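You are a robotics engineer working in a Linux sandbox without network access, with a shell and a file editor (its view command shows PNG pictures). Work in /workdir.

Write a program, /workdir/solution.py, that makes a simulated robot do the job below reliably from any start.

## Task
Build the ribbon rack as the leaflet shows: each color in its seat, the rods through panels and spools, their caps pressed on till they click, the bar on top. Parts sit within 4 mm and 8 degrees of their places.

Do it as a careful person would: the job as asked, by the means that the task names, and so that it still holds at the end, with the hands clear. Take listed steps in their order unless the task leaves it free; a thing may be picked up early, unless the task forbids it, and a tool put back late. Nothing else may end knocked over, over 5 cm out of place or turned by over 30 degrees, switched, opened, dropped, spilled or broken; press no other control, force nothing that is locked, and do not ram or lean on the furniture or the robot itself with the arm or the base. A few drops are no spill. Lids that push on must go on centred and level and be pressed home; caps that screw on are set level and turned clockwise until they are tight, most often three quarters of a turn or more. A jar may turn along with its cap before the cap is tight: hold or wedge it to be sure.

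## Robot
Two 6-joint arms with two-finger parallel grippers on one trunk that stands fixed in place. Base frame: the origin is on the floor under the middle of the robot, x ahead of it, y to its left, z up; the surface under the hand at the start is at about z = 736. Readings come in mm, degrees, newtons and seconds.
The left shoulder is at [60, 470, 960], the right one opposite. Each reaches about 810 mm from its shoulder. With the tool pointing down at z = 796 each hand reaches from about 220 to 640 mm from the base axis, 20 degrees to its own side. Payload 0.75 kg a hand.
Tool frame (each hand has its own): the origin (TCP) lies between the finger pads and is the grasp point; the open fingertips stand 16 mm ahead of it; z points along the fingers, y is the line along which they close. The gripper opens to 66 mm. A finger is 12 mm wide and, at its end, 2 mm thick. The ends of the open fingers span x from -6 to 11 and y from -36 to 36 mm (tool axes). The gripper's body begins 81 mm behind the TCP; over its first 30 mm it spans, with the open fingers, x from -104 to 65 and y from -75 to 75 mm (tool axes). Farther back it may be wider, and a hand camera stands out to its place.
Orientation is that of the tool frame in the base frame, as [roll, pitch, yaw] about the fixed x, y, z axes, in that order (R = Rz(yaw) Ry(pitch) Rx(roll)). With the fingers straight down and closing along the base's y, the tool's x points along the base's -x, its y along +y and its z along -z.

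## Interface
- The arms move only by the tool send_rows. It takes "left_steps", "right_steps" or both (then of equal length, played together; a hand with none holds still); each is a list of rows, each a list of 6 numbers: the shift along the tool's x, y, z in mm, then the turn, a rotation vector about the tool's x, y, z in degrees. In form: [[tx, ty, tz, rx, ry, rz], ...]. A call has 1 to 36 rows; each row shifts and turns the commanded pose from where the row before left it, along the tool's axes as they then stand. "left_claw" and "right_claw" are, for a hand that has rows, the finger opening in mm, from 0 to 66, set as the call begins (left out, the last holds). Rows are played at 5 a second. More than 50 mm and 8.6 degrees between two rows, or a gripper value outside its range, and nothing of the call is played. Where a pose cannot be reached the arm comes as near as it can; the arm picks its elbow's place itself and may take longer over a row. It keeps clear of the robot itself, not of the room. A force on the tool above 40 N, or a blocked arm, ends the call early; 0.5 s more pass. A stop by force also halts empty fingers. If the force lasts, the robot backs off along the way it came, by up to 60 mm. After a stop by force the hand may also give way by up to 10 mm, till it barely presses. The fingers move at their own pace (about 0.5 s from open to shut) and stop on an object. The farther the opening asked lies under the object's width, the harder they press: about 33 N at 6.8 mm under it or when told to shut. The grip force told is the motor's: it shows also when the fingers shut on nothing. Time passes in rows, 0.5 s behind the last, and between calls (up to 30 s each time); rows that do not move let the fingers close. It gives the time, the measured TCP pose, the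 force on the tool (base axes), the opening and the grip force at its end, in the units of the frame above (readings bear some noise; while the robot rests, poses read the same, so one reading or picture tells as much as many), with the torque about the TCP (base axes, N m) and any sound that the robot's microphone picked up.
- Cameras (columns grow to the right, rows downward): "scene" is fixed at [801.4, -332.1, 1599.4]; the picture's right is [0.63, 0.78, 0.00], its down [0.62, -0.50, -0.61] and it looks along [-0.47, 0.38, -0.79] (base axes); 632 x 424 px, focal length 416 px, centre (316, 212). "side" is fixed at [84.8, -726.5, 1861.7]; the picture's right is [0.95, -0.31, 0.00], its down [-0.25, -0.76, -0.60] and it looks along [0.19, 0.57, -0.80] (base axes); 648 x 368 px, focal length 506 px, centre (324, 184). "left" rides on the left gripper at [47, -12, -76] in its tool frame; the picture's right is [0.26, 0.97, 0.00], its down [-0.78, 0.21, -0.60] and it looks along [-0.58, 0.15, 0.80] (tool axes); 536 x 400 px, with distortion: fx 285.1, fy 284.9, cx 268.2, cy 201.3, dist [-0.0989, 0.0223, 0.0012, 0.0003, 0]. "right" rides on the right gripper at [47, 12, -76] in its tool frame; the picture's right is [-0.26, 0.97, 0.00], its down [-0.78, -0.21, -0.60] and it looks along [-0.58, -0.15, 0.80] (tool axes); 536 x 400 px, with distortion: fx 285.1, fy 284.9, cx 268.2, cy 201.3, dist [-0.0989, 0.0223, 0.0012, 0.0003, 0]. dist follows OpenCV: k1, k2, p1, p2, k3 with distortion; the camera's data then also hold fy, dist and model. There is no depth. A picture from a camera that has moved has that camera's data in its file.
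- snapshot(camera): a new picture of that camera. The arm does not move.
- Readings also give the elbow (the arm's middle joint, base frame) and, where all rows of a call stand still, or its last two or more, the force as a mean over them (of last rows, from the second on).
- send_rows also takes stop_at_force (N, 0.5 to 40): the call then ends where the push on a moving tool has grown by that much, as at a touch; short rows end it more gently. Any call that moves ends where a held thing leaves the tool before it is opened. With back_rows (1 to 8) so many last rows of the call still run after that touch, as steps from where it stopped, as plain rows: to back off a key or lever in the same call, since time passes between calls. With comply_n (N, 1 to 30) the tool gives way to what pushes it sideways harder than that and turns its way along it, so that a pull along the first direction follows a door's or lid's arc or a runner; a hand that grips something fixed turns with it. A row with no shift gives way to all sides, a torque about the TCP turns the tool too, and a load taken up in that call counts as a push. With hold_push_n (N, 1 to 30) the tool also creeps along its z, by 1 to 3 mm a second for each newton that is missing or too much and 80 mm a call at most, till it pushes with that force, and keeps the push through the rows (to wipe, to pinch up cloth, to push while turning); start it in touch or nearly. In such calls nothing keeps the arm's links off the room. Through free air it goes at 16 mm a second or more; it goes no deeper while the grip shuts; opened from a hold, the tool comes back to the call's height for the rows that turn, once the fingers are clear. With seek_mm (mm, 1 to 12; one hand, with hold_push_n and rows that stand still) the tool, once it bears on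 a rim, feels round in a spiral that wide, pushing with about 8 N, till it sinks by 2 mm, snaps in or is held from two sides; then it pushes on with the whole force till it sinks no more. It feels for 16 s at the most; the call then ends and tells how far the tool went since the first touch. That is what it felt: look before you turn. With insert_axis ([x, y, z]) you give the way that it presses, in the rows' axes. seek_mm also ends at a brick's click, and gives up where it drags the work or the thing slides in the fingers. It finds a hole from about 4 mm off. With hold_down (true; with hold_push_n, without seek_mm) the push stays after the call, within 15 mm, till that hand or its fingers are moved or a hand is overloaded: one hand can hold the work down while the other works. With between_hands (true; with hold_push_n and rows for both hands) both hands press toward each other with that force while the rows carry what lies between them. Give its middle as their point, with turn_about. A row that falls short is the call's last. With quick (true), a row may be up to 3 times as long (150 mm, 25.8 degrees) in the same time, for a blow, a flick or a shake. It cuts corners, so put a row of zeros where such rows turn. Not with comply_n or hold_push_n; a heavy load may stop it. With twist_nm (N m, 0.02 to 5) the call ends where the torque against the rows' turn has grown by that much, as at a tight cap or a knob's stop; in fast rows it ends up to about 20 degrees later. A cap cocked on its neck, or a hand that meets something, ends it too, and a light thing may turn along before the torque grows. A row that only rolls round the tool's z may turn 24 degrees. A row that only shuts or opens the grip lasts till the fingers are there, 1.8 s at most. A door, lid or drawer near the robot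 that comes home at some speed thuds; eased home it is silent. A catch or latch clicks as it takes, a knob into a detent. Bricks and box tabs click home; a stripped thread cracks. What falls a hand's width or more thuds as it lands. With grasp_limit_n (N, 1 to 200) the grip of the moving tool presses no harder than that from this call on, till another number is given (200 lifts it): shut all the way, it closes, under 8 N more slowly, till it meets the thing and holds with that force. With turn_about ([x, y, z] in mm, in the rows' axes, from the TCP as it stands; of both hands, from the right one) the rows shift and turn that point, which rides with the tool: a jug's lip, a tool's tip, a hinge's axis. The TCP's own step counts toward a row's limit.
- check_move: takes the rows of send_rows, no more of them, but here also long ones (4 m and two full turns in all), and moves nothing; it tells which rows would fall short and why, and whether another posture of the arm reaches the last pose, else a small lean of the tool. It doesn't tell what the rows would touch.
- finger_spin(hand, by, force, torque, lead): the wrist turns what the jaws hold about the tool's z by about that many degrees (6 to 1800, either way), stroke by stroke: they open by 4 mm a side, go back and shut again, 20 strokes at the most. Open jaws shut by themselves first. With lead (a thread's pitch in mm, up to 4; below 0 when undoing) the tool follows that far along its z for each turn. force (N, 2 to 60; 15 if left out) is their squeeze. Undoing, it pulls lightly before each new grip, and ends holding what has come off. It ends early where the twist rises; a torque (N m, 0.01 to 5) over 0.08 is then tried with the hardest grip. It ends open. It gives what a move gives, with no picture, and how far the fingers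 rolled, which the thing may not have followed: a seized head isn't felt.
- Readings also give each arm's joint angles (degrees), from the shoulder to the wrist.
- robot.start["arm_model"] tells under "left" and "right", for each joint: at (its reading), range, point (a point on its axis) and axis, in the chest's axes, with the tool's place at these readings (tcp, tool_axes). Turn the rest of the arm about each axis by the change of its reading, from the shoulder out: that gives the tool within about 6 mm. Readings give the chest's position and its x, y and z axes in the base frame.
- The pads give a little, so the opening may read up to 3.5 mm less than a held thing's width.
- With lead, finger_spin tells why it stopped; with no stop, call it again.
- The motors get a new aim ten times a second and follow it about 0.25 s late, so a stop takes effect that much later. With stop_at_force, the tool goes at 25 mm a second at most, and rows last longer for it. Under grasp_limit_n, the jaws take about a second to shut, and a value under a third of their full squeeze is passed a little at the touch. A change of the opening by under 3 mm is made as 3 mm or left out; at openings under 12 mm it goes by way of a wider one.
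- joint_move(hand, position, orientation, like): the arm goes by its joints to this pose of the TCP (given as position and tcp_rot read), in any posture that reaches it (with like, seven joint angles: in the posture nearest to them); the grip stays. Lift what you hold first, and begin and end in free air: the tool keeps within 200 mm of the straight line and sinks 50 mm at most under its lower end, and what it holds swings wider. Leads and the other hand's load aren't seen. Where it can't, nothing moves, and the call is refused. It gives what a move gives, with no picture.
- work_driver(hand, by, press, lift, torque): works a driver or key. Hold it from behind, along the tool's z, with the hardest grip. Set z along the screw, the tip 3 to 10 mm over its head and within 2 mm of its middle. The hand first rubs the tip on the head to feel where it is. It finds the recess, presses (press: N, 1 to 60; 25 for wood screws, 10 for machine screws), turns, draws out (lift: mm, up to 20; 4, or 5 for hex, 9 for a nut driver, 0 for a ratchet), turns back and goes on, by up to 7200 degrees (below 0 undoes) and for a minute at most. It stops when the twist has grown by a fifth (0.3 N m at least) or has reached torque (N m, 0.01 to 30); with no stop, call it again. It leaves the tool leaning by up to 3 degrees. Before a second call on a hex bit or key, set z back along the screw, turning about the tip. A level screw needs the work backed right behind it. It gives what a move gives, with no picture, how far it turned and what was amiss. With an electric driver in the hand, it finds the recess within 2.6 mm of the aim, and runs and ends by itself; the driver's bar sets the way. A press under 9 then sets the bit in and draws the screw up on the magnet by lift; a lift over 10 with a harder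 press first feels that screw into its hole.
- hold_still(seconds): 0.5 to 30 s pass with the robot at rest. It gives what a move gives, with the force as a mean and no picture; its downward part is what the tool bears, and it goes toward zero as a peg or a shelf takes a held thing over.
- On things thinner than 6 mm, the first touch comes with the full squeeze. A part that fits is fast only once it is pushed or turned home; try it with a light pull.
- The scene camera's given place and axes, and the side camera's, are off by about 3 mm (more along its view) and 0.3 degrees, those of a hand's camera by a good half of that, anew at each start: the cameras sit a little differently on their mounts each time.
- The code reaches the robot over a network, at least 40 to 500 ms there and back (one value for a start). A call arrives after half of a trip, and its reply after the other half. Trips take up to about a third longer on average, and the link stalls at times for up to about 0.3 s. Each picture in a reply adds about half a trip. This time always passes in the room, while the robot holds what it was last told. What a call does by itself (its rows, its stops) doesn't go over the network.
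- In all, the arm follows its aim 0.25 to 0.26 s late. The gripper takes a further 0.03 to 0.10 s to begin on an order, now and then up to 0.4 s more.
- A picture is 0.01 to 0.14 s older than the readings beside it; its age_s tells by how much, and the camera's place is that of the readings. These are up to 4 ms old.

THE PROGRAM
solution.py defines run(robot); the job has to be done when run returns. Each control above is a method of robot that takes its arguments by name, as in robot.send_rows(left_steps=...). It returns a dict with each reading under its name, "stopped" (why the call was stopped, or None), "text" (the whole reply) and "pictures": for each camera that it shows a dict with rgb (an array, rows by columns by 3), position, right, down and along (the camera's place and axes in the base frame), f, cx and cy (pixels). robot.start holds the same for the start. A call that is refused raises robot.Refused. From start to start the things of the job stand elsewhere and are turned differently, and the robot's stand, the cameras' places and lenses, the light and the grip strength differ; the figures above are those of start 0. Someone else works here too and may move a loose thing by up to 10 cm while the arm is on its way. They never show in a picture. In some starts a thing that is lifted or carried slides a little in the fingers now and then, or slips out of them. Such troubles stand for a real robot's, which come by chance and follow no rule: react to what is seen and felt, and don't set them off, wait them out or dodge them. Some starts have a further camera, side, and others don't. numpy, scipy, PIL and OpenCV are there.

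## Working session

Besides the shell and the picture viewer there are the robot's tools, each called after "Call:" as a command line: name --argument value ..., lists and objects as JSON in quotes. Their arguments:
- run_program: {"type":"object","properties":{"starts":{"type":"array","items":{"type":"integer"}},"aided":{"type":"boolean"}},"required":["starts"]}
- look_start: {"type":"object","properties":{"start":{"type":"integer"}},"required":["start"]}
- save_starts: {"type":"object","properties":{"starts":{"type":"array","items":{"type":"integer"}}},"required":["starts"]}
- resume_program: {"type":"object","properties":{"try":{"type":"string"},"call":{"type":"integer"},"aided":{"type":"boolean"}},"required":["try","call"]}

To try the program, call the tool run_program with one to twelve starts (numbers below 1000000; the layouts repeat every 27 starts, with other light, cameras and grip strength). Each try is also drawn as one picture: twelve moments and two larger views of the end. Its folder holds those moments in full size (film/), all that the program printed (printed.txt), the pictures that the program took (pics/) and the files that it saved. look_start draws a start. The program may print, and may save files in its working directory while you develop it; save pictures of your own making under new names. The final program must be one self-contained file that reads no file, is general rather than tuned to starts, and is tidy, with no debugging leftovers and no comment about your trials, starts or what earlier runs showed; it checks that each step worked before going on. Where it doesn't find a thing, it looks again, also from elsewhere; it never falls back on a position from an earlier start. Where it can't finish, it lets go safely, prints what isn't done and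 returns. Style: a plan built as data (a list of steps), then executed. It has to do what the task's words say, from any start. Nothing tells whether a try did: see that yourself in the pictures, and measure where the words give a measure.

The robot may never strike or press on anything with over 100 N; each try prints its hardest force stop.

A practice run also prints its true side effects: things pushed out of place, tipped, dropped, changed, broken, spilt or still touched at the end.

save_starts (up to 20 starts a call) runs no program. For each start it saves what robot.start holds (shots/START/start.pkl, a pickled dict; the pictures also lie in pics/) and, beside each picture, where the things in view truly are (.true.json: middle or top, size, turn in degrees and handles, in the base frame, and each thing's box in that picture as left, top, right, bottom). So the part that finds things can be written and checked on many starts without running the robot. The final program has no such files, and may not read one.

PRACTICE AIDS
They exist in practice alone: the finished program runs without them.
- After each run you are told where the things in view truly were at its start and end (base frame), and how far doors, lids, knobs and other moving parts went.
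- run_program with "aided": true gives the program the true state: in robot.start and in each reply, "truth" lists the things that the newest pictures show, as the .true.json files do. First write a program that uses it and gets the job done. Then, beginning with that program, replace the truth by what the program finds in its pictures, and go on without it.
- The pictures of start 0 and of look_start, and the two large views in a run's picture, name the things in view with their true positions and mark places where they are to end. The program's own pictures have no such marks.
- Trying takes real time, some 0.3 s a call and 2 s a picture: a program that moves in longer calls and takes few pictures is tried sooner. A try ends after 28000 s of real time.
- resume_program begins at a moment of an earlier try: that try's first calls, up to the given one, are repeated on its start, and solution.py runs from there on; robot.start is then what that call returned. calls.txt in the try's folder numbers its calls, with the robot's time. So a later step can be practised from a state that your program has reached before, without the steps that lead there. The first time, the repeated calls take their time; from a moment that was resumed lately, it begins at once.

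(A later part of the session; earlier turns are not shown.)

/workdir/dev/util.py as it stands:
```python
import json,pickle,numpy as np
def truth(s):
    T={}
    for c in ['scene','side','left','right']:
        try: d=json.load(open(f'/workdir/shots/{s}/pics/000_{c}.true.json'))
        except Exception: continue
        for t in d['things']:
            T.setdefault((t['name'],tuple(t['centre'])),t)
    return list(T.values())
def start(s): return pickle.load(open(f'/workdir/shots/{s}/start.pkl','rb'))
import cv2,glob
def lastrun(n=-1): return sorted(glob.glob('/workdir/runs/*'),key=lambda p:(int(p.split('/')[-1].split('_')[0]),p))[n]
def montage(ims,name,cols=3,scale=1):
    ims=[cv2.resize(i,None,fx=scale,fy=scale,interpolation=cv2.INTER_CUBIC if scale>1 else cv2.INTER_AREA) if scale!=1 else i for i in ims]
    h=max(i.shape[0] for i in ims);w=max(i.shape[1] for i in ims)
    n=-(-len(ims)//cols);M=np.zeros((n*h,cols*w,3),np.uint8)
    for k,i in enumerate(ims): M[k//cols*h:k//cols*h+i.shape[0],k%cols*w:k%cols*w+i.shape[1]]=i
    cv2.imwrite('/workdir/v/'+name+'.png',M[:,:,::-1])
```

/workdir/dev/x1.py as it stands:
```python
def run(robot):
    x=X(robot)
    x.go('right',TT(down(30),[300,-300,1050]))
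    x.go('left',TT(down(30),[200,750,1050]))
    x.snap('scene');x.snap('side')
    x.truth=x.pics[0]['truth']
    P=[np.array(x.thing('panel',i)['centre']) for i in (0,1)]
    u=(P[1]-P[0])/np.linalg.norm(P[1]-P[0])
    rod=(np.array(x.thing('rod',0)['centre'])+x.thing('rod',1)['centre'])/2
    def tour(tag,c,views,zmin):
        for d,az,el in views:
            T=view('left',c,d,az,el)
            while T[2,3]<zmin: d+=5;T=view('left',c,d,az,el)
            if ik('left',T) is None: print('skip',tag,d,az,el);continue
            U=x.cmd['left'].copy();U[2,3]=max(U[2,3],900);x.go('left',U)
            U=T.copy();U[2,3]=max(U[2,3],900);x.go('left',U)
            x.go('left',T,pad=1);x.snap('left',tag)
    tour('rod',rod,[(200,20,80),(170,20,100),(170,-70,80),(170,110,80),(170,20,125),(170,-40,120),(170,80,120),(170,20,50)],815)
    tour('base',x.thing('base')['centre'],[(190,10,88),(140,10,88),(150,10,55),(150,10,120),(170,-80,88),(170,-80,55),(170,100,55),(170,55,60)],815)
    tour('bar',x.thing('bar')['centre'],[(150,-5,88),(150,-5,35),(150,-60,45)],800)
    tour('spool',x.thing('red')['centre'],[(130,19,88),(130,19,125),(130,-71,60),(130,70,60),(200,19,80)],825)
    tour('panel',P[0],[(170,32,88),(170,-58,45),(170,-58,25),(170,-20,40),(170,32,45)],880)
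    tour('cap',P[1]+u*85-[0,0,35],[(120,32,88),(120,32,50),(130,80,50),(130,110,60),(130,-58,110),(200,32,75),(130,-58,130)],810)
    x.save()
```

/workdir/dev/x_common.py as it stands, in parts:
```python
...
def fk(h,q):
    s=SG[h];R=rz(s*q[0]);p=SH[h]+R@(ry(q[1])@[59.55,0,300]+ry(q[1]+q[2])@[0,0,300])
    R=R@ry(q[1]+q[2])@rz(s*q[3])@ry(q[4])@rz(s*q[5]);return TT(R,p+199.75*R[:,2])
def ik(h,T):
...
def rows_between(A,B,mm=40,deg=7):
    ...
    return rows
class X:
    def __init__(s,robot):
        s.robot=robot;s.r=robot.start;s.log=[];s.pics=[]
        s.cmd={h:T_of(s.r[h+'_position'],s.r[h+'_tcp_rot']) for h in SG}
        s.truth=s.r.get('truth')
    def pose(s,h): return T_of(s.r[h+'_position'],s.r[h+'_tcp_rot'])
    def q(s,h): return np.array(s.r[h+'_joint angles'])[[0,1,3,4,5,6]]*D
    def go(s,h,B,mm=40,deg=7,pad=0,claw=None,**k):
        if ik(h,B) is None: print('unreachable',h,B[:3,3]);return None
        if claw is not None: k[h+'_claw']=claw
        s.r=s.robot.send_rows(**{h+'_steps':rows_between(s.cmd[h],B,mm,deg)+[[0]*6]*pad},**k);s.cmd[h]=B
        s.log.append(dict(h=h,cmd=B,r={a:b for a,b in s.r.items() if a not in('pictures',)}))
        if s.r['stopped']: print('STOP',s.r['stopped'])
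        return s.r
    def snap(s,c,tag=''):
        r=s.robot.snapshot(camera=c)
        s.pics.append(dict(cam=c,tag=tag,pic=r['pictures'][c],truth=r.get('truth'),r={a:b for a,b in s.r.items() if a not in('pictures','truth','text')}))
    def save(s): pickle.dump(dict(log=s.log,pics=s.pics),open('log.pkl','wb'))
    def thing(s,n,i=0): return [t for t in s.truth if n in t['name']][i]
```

View /workdir/v/a.png

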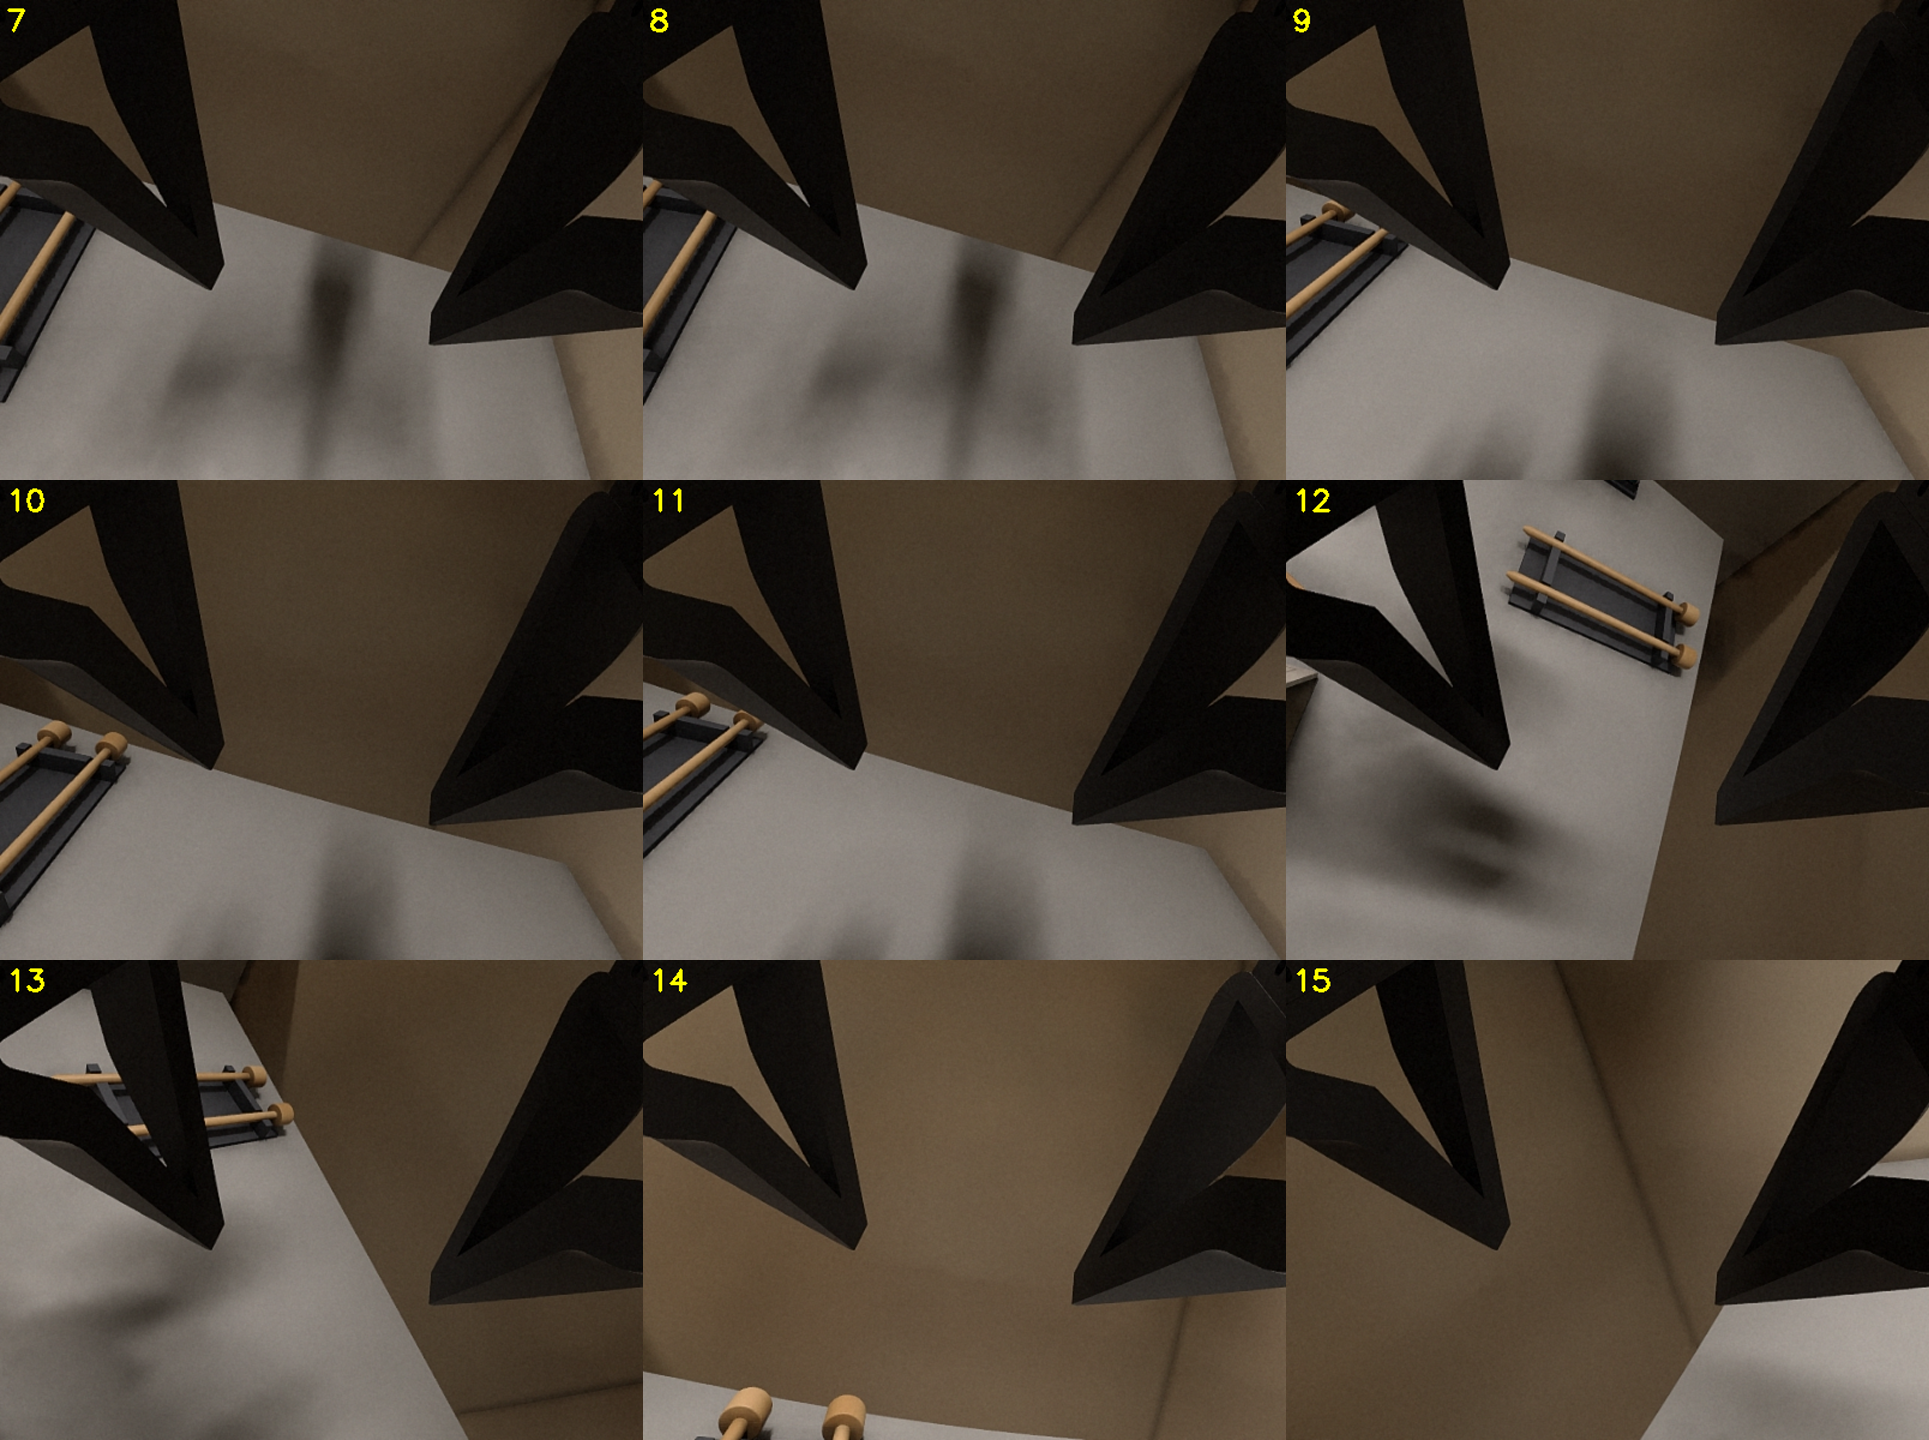

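View /workdir/v/b.png

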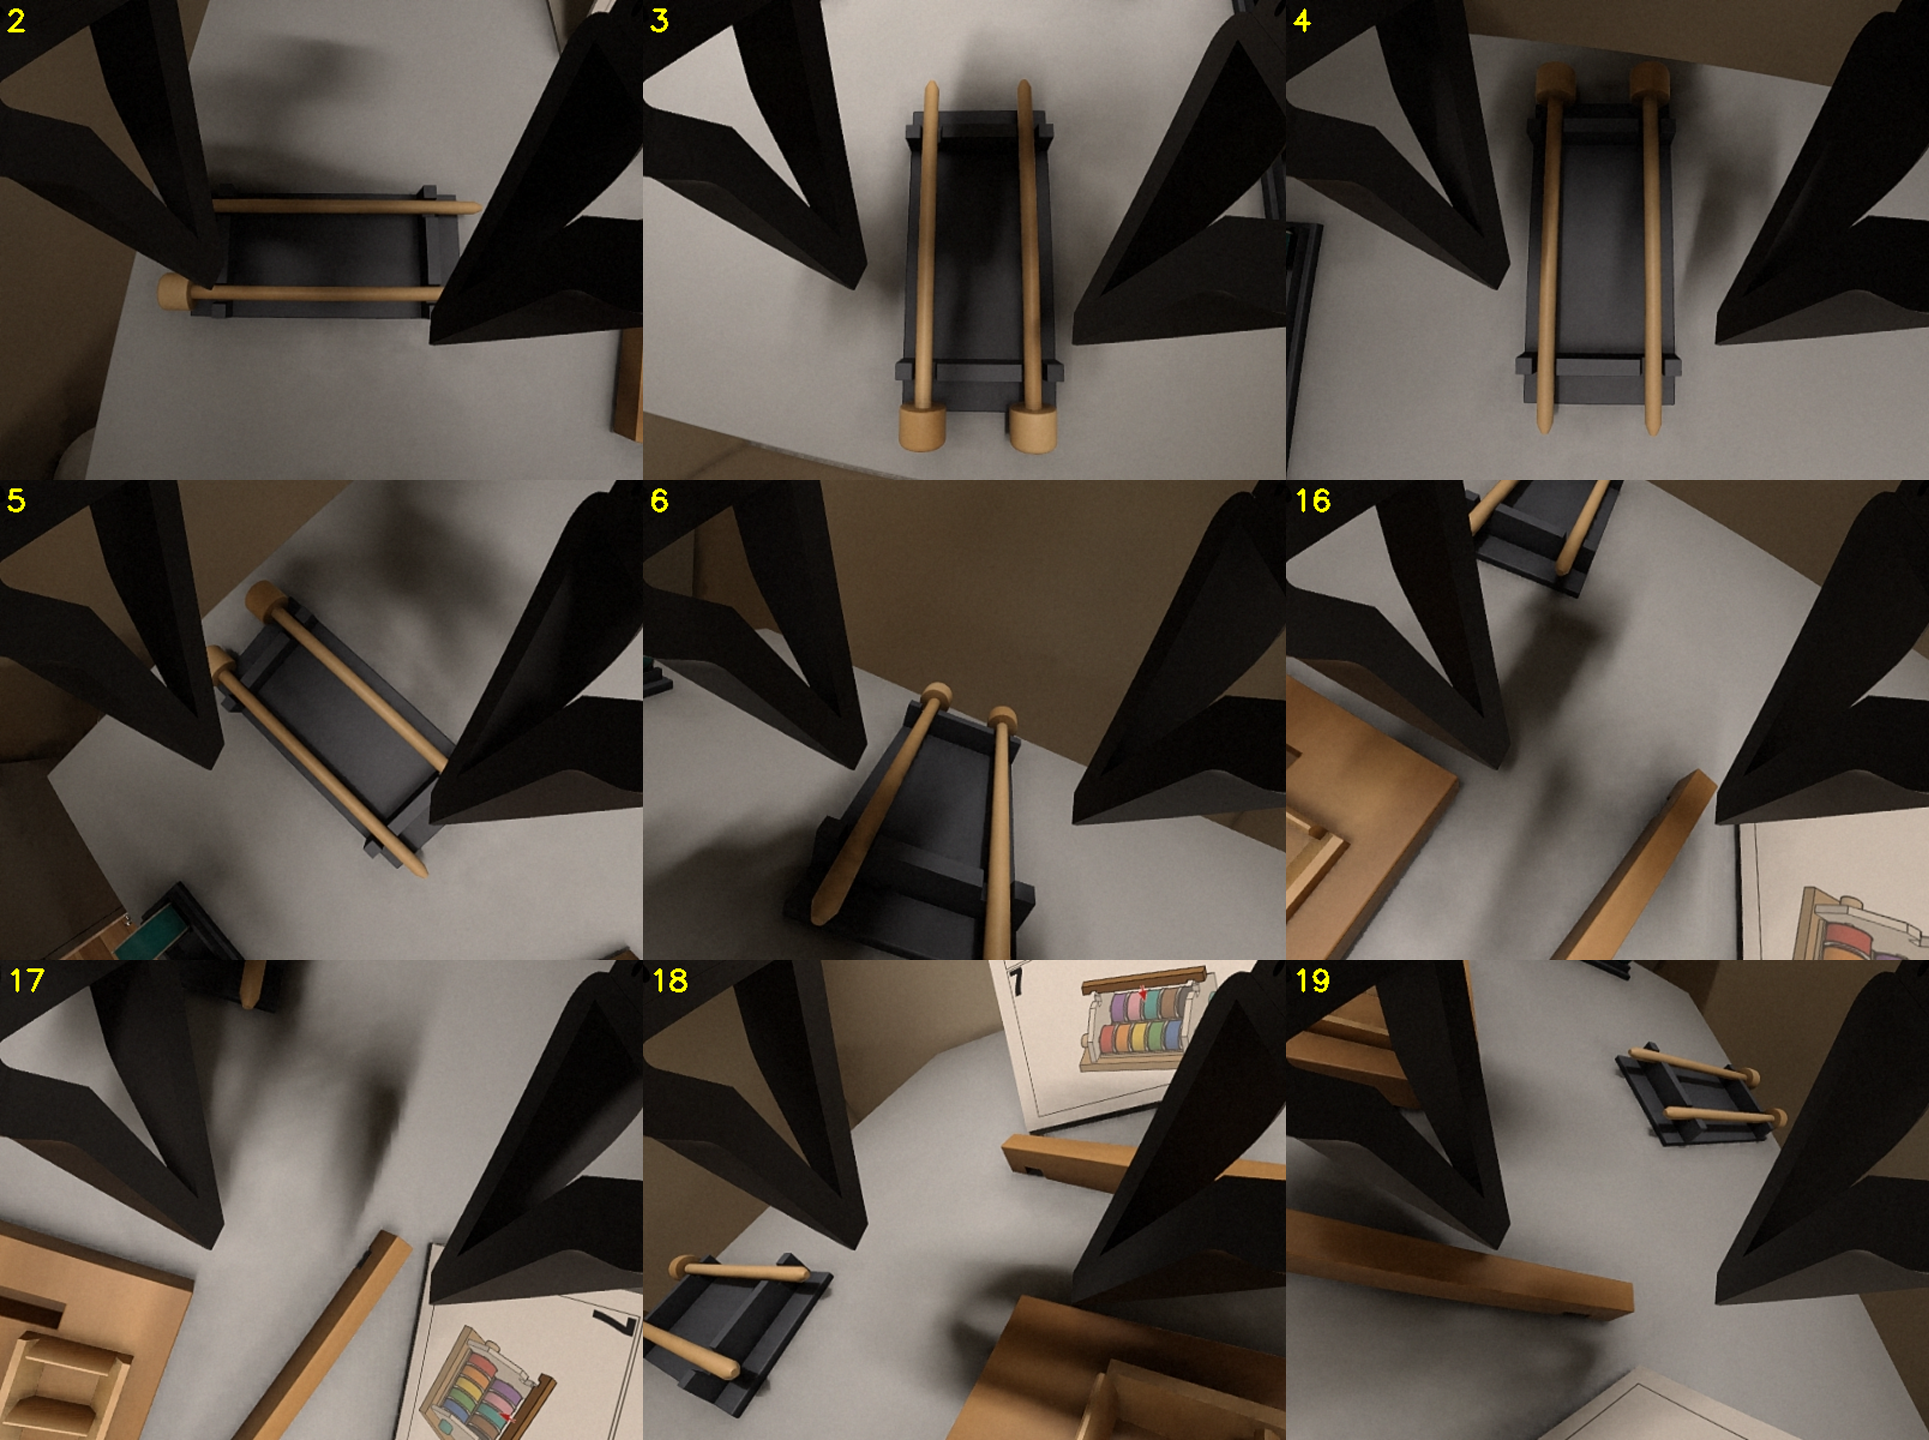

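View /workdir/v/c.png

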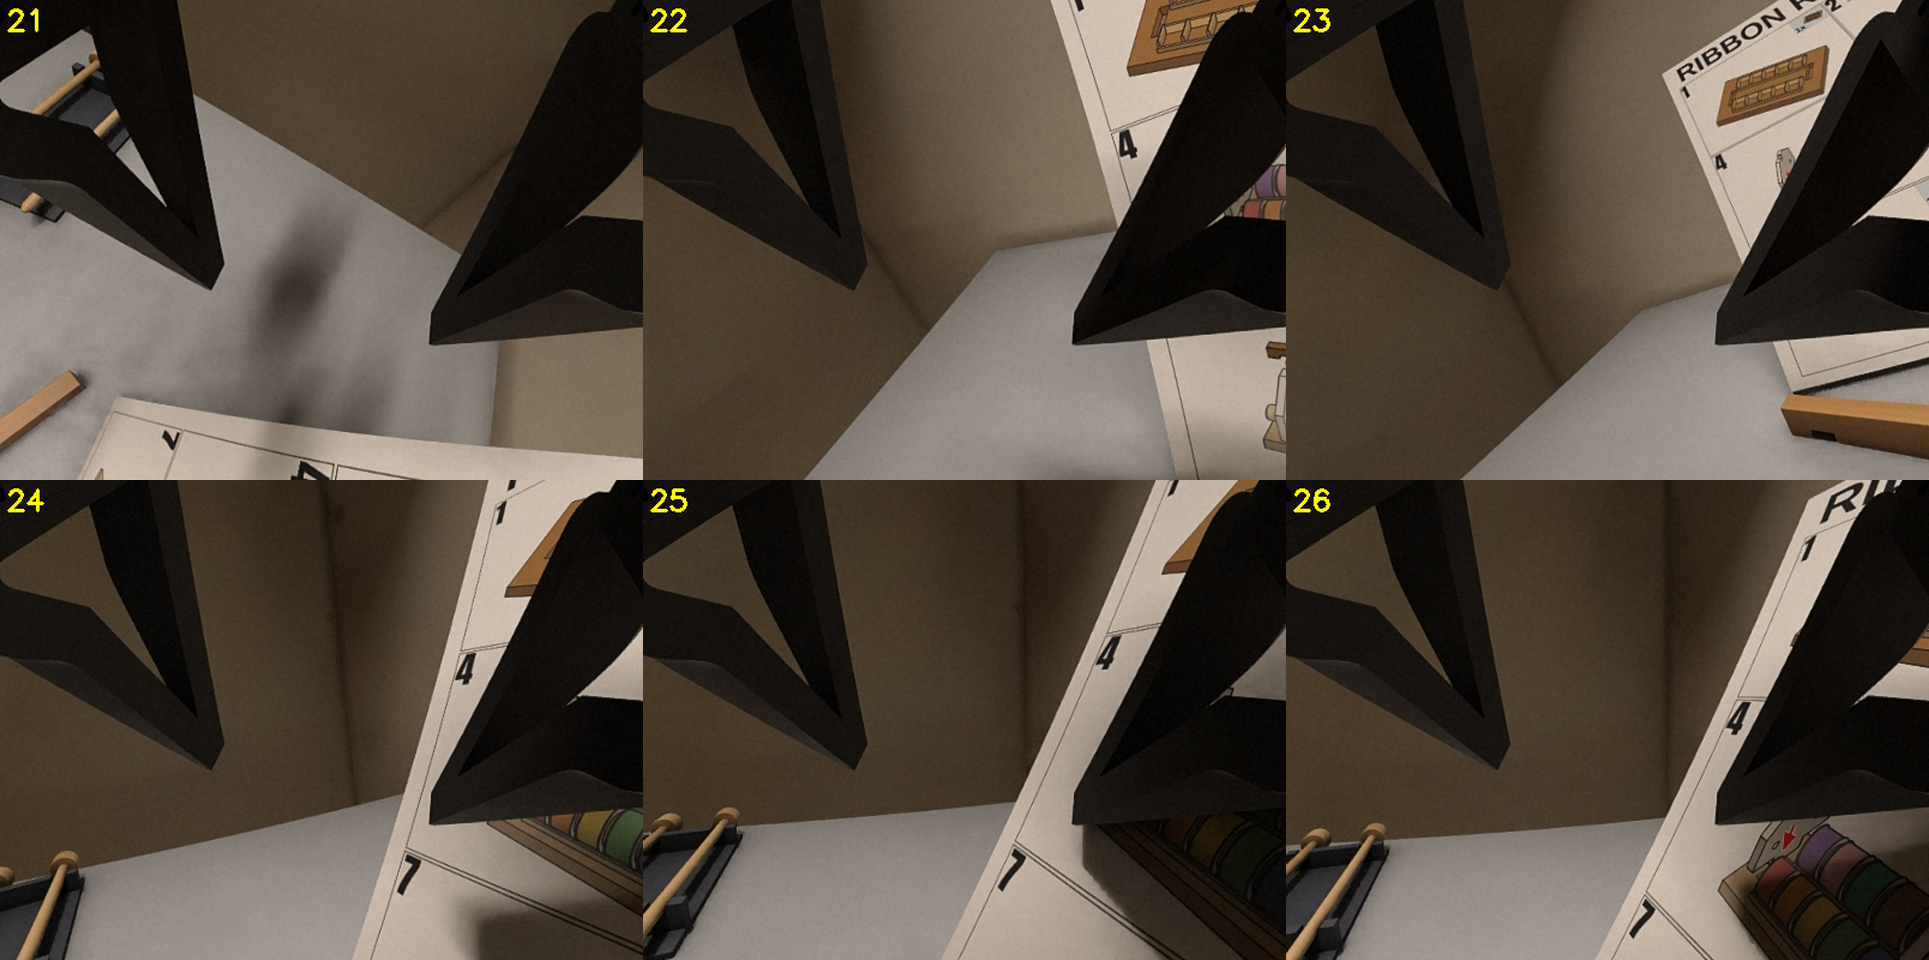

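```bash
cd /workdir/dev; python3 - <<'E'
from util import *
from x_common import *
L=pickle.load(open(lastrun()+'/log.pkl','rb'))
keys=set()
for i,l in enumerate(L['log'][:20]):
    h=l['h'];r=l['r']
    q=np.array(r[h+'_joint angles'])[[0,1,3,4,5,6]]
    print(i,r['t'],ik(h,l['cmd'])/D,ik(h,l['cmd'])/D-q,fk(h,q*D)[:3,3]-r[h+'_position'],[k for k in r if k not in keys and i>1])
    keys|=set(r)
print(L['log'][15]['r']['text'])
E
```

```text
0 2.5 [ 35.31 -12.25 105.32   0.    86.93   5.31] [ 0.71  0.05  0.12 -0.6   0.33  0.71] [ 0.26  0.09 -0.01] []
1 4.7 [-63.43  -8.7  101.72  -0.    86.98 -33.43] [ 0.07 -0.2  -0.68 -0.6   0.08  0.17] [ 0.67  0.06 -0.02] []
2 6.2 [-63.43  -8.7  101.72  -0.    86.98 -33.43] [ 0.07 -0.3  -0.48 -0.6  -0.02  0.17] [0.42 0.06 0.08] ['left_mean force', 'right_mean force']
3 8.3 [-36.17  38.75  66.4   -7.58 100.6  -30.74] [ 0.03 -0.25  0.   -0.78 -0.1  -0.24] [-0.05 -0.27 -0.25] []
4 9.4 [-36.17  40.97  68.9   -7.49  95.92 -30.12] [ 0.03 -0.63  1.5  -0.49 -0.68  0.38] [ 0.02 -0.01 -0.31] []
5 10.5 [-36.17  38.75  66.4   -7.58 100.6  -30.74] [ 0.03 -1.85  0.2  -0.58 -0.1  -0.04] [-0.03  0.11  0.24] []
6 13.8 [ -30.     23.74   92.45  -30.14   62.1  -100.93] [-0.3  -1.26  0.45 -0.44 -0.3  -0.33] [-0.27  0.35  0.11] []
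7 15.1 [-30.    29.78  95.87 -33.24  54.04 -95.08] [-0.3   0.08  0.87 -1.14 -0.56  0.82] [0.05 0.46 0.33] []
8 16.4 [ -30.     23.74   92.45  -30.14   62.1  -100.93] [-0.3  -1.36 -0.15 -0.54 -0.1   0.27] [ 0.08 -0.03  0.32] []
9 22.3 [-46.21  31.88  78.62  23.96  82.98  43.09] [-0.31 -1.92  1.02 -0.24 -0.92  0.29] [ 0.08 -0.27 -0.41] []
10 23.6 [-46.21  37.14  82.25  24.68  74.87  39.36] [-0.31 -0.56  1.15 -0.32 -0.83 -0.34] [-0.07 -0.1  -0.37] []
11 25.0 [-46.21  31.88  78.62  23.96  82.98  43.09] [-0.31 -1.52 -0.28 -0.64 -0.32  0.29] [ 0.16 -0.12  0.4 ] []
12 27.5 [-15.57  52.01  61.39 -53.34 108.51 -67.93] [ 22.43  -5.99  26.19 -60.64 -17.19 -85.03] [ 0.19 -0.25  0.09] ['left hand out of reach, approached as far as the arm can']
13 28.5 [-15.57  59.43  60.56 -51.79 104.5  -62.47] [ 23.13  -4.77  32.06 -58.29 -21.9  -78.27] [-0.21  0.1   0.14] []
14 29.9 [-15.57  52.01  61.39 -53.34 108.51 -67.93] [ 20.93  -0.09  18.19 -61.24 -15.39 -85.93] [ 0.11 -0.17  0.16] []
15 33.2 [-41.47  14.25 102.85   1.08  59.86 -36.8 ] [ -31.47   -2.55   -6.35   43.78    5.76 -158.6 ] [ 0.48 -0.42  0.3 ] []
16 34.7 [-41.47  22.98 107.94   1.3   46.05 -37.16] [ -25.77   -4.62   -1.26   51.8     1.85 -164.46] [-0.26 -0.24 -0.65] []
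17 36.3 [-41.47  14.25 102.85   1.08  59.86 -36.8 ] [ -31.47   -3.85   -6.45   44.38    5.76 -159.1 ] [ 0.16 -0.08  0.15] []
18 38.2 [ -0.79  37.71  71.15   5.2  105.59  -5.85] [ 22.61 -20.29  52.65   9.1   15.89 -77.25] [-0.1  -0.33  0.07] []
19 39.5 [-0.79 41.23 73.73  5.07 99.51 -6.4 ] [ 25.31 -20.97  57.33   8.17  12.01 -75.5 ] [-0.46  0.52 -0.28] []
t: 33.2
left_position: [445.5, 649.9, 888.3]
left_tcp_rot: [-167.7, 32.3, -70.4]
left_ft_force: [1.0, 1.2, 2.8]
left_wrist_torque: [-0.08, -0.04, -0.07]
left_gripper_width: 66.0
left_grip_force: 0.1
left_joint angles: [-10.0, 16.8, 0.0, 109.2, -42.7, 54.1, 121.8]
left_elbow: [202.0, 495.1, 1229.9]
right_position: [300.8, -301.3, 1050.6]
right_tcp_rot: [179.4, 0.4, -149.8]
right_ft_force: [5.3, 4.6, 2.6]
right_wrist_torque: [0.03, -0.06, -0.06]
right_gripper_width: 66.0
right_grip_force: 0.1
right_joint angles: [34.6, -12.5, 0.0, 105.4, 0.6, 86.7, 4.3]
right_elbow: [54.1, -474.0, 1266.0]
left joints allow a turn about the tool's z of: [290.0, -50.0]
chest position: [0.0, -0.2, 960.1]
chest axes: [[1.0, 0.0, 0.0], [0.0, 1.0, 0.0], [0.0, 0.0, 1.0]]
```

```bash
cd /workdir && python3 - <<'E'
s=open('dev/x_common.py').read()
s=s.replace("class X:","""def jrows(h,A,B,mm=40,deg=7):
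    qa,qb=ik(h,A),ik(h,B)
    if qa is None: return rows_between(A,B,mm,deg)
    for n in range(1,80):
        P=[A]+[fk(h,qa+(qb-qa)*i/n) for i in range(1,n)]+[B]
        rows=[]
        for a,b in zip(P,P[1:]):
            d=np.linalg.inv(a)@b;rows.append([*map(float,d[:3,3]),*map(float,Rot.from_matrix(d[:3,:3]).as_rotvec()/D)])
        R=np.array(rows)
        if np.linalg.norm(R[:,:3],axis=1).max()<=mm and np.linalg.norm(R[:,3:],axis=1).max()<=deg: break
    return rows
class X:""")
s=s.replace("""        s.r=s.robot.send_rows(**{h+'_steps':rows_between(s.cmd[h],B,mm,deg)+[[0]*6]*pad},**k);s.cmd[h]=B
""","""        rows=jrows(h,s.cmd[h],B,mm,deg)+[[0]*6]*pad
        for i in range(0,len(rows),36):
            s.r=s.robot.send_rows(**{h+'_steps':rows[i:i+36]},**k)
            if 'reach' in s.r['text']: print('REACH',B[:3,3])
        s.cmd[h]=B
""")
open('dev/x_common.py','w').write(s)
s=open('dev/x1.py').read()
s=s.replace("def tour(tag,c,views,zmin):","def tour(tag,c,views,zmin,h='left'):")
a=s.index('        for d,az,el in views');b=s.index("    tour('rod'")
s=s[:a]+s[a:b].replace("'left'","h")+s[b:]
s=s.replace("(130,-58,130)],810)","(130,-58,130),(130,-40,65),(130,-10,55),(130,-100,55),(130,-148,55),(130,-130,70)],810)")
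open('dev/x1.py','w').write(s)
E
cat dev/x_common.py dev/x1.py > solution.py
```

```text
(no output)
```

Call:
run_program --starts '[82]' --aided true

```text
start 82: the program ran to its end; ended at 150 s after 105 calls; force stops 0; side effects: rack end1 is still touched; picture: runs/009_start82/film.png
truly, at the start (base frame, mm): oak rack base middle [472.0, 460.0, 756.0], turned -80.0 degrees; red ribbon spool middle [297.0, 530.0, 769.0], turned -161.0 degrees; orange ribbon spool middle [401.0, 190.0, 769.0], turned 177.0 degrees; yellow ribbon spool middle [262.0, 628.0, 769.0], turned -161.0 degrees; green ribbon spool middle [407.0, 293.0, 769.0], turned 177.0 degrees; blue ribbon spool middle [394.0, 86.0, 769.0], turned 177.0 degrees; purple ribbon spool middle [314.0, 481.0, 769.0], turned -161.0 degrees; pink ribbon spool middle [397.0, 138.0, 769.0], turned 177.0 degrees; teal ribbon spool middle [245.0, 677.0, 769.0], turned -161.0 degrees; brown ribbon spool middle [404.0, 242.0, 769.0], turned 177.0 degrees; black ribbon spool middle [279.0, 579.0, 769.0], turned -161.0 degrees; white end panel middle [544.0, 291.0, 792.0], turned -58.0 degrees; white end panel middle [570.0, 248.0, 792.0], turned -58.0 degrees; wooden rod middle [398.0, 748.0, 760.0], turned -158.0 degrees; wooden rod middle [446.0, 768.0, 760.0], turned -158.0 degrees; oak tie bar middle [592.0, 542.0, 749.0], turned -95.0 degrees
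truly, at the end (base frame, mm): oak rack base middle [472.0, 460.0, 756.0], turned -80.0 degrees; red ribbon spool middle [297.0, 530.0, 769.0], turned -161.0 degrees; orange ribbon spool middle [401.0, 190.0, 769.0], turned 177.0 degrees; yellow ribbon spool middle [262.0, 628.0, 769.0], turned -161.0 degrees; green ribbon spool middle [407.0, 293.0, 769.0], turned 177.0 degrees; blue ribbon spool middle [394.0, 86.0, 769.0], turned 177.0 degrees; purple ribbon spool middle [314.0, 481.0, 769.0], turned -161.0 degrees; pink ribbon spool middle [397.0, 138.0, 769.0], turned 177.0 degrees; teal ribbon spool middle [245.0, 677.0, 769.0], turned -161.0 degrees; brown ribbon spool middle [404.0, 242.0, 769.0], turned 177.0 degrees; black ribbon spool middle [279.0, 579.0, 769.0], turned -161.0 degrees; white end panel middle [544.0, 291.0, 792.0], turned -58.0 degrees; white end panel middle [569.0, 250.0, 792.0], turned -58.0 degrees; wooden rod middle [398.0, 748.0, 760.0], turned -158.0 degrees; wooden rod middle [446.0, 768.0, 760.0], turned -158.0 degrees; oak tie bar middle [565.0, 623.0, 749.0], turned -96.0 degrees
skip rod 170 20 100
skip rod 170 20 125
skip rod 170 80 120
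skip base 155 10 120
skip bar 150 -5 88
skip cap 145 32 88
unreachable left [568.73 146.87 900.  ]
skip cap 165 80 50
skip cap 155 110 60
skip cap 145 -58 110
skip cap 200 32 75
skip cap 155 -58 130
skip cap 155 -40 65
unreachable left [568.73 146.87 900.  ]
unreachable left [568.94 183.1  900.  ]
skip cap 160 -100 55
skip cap 160 -148 55
skip cap 150 -130 70
```

```bash
cd /workdir/dev; python3 - <<'E'
from util import *
L=pickle.load(open(lastrun()+'/log.pkl','rb'))
def lab(k):
    im=L['pics'][k]['pic']['rgb'][::-1,::-1].copy();im=(255*(im/255)**0.7).astype(np.uint8);cv2.putText(im,str(k),(5,25),0,0.8,(255,255,0),2);return im
montage([lab(k) for k,p in enumerate(L['pics']) if p['tag'] in('base','bar')],'a',3,1.2)
montage([lab(k) for k,p in enumerate(L['pics']) if p['tag'] in('spool','panel','cap')],'c',4,0.93)
E
```

```text
(no output)
```

View /workdir/v/a.png

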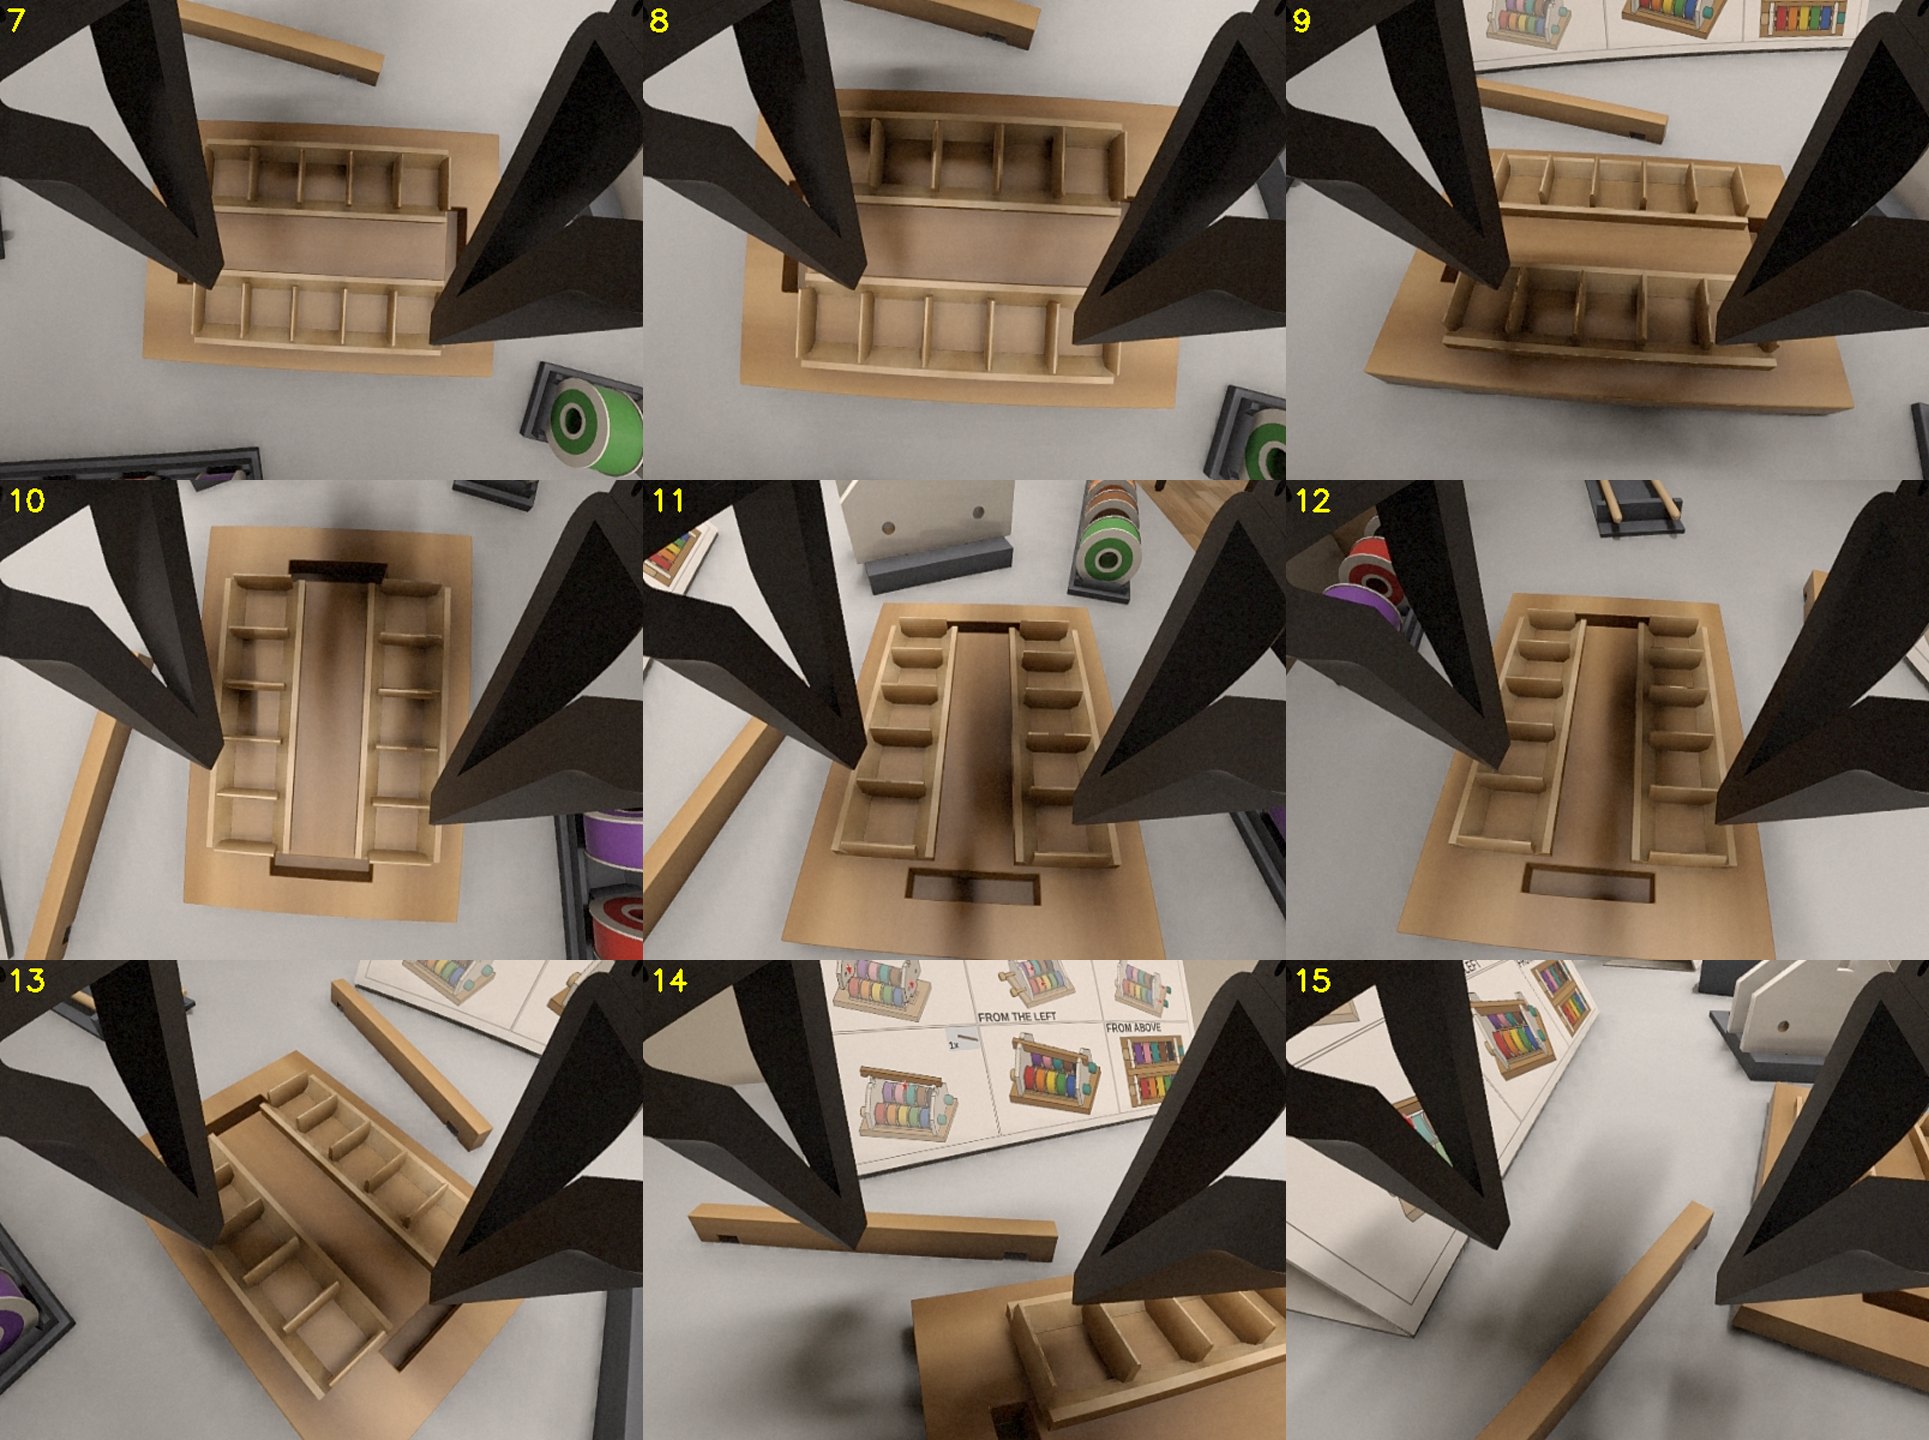

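View /workdir/v/c.png

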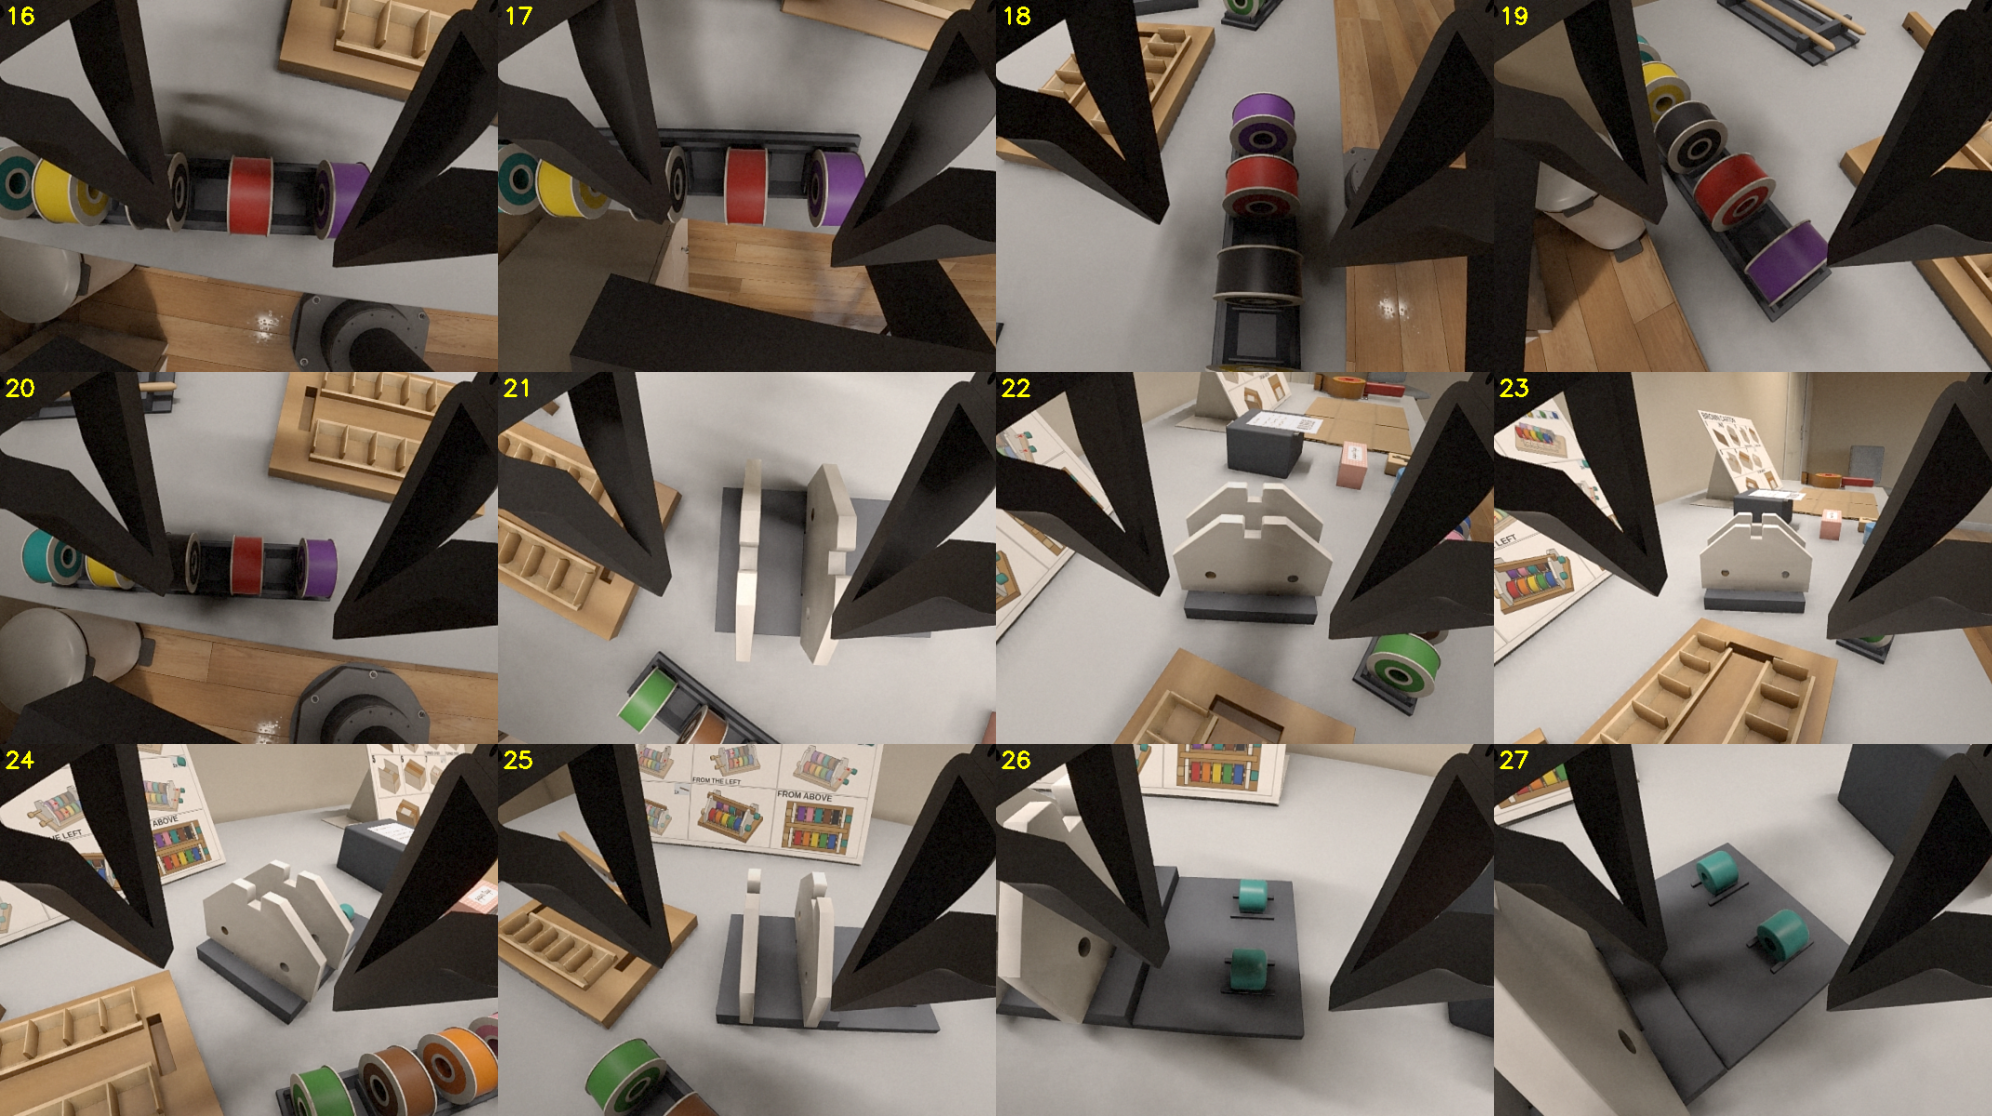

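```bash
cd /workdir/dev; cat >> util.py <<'E'
def crop(rgb,x0,y0,w,h,s=4,flip=True,g=0.7,tick=20):
    im=rgb[::-1,::-1] if flip else rgb
    im=(255*(im[y0:y0+h,x0:x0+w]/255)**g).astype(np.uint8)
    im=cv2.resize(im,None,fx=s,fy=s,interpolation=cv2.INTER_CUBIC)
    for x in range(-(-x0//tick)*tick,x0+w,tick):
        X=int((x-x0+.5)*s);cv2.line(im,(X,0),(X,6),(0,255,255));cv2.putText(im,str(x),(X-12,18),0,0.4,(0,255,255))
    for y in range(-(-y0//tick)*tick,y0+h,tick):
        Y=int((y-y0+.5)*s);cv2.line(im,(0,Y),(6,Y),(0,255,255));cv2.putText(im,str(y),(8,Y+4),0,0.4,(0,255,255))
    return im
E
python3 - <<'E'
from util import *
L=pickle.load(open('/workdir/runs/009_start82/log.pkl','rb'));P=[p['pic']['rgb'] for p in L['pics']]
montage([crop(P[11],140,230,160,130),crop(P[11],270,230,160,130),crop(P[14],280,265,160,130),crop(P[13],190,240,160,130),crop(P[22],185,110,190,160,3.3),crop(P[27],195,100,160,150,3.5)],'a',3)
E
```

```text
(no output)
```

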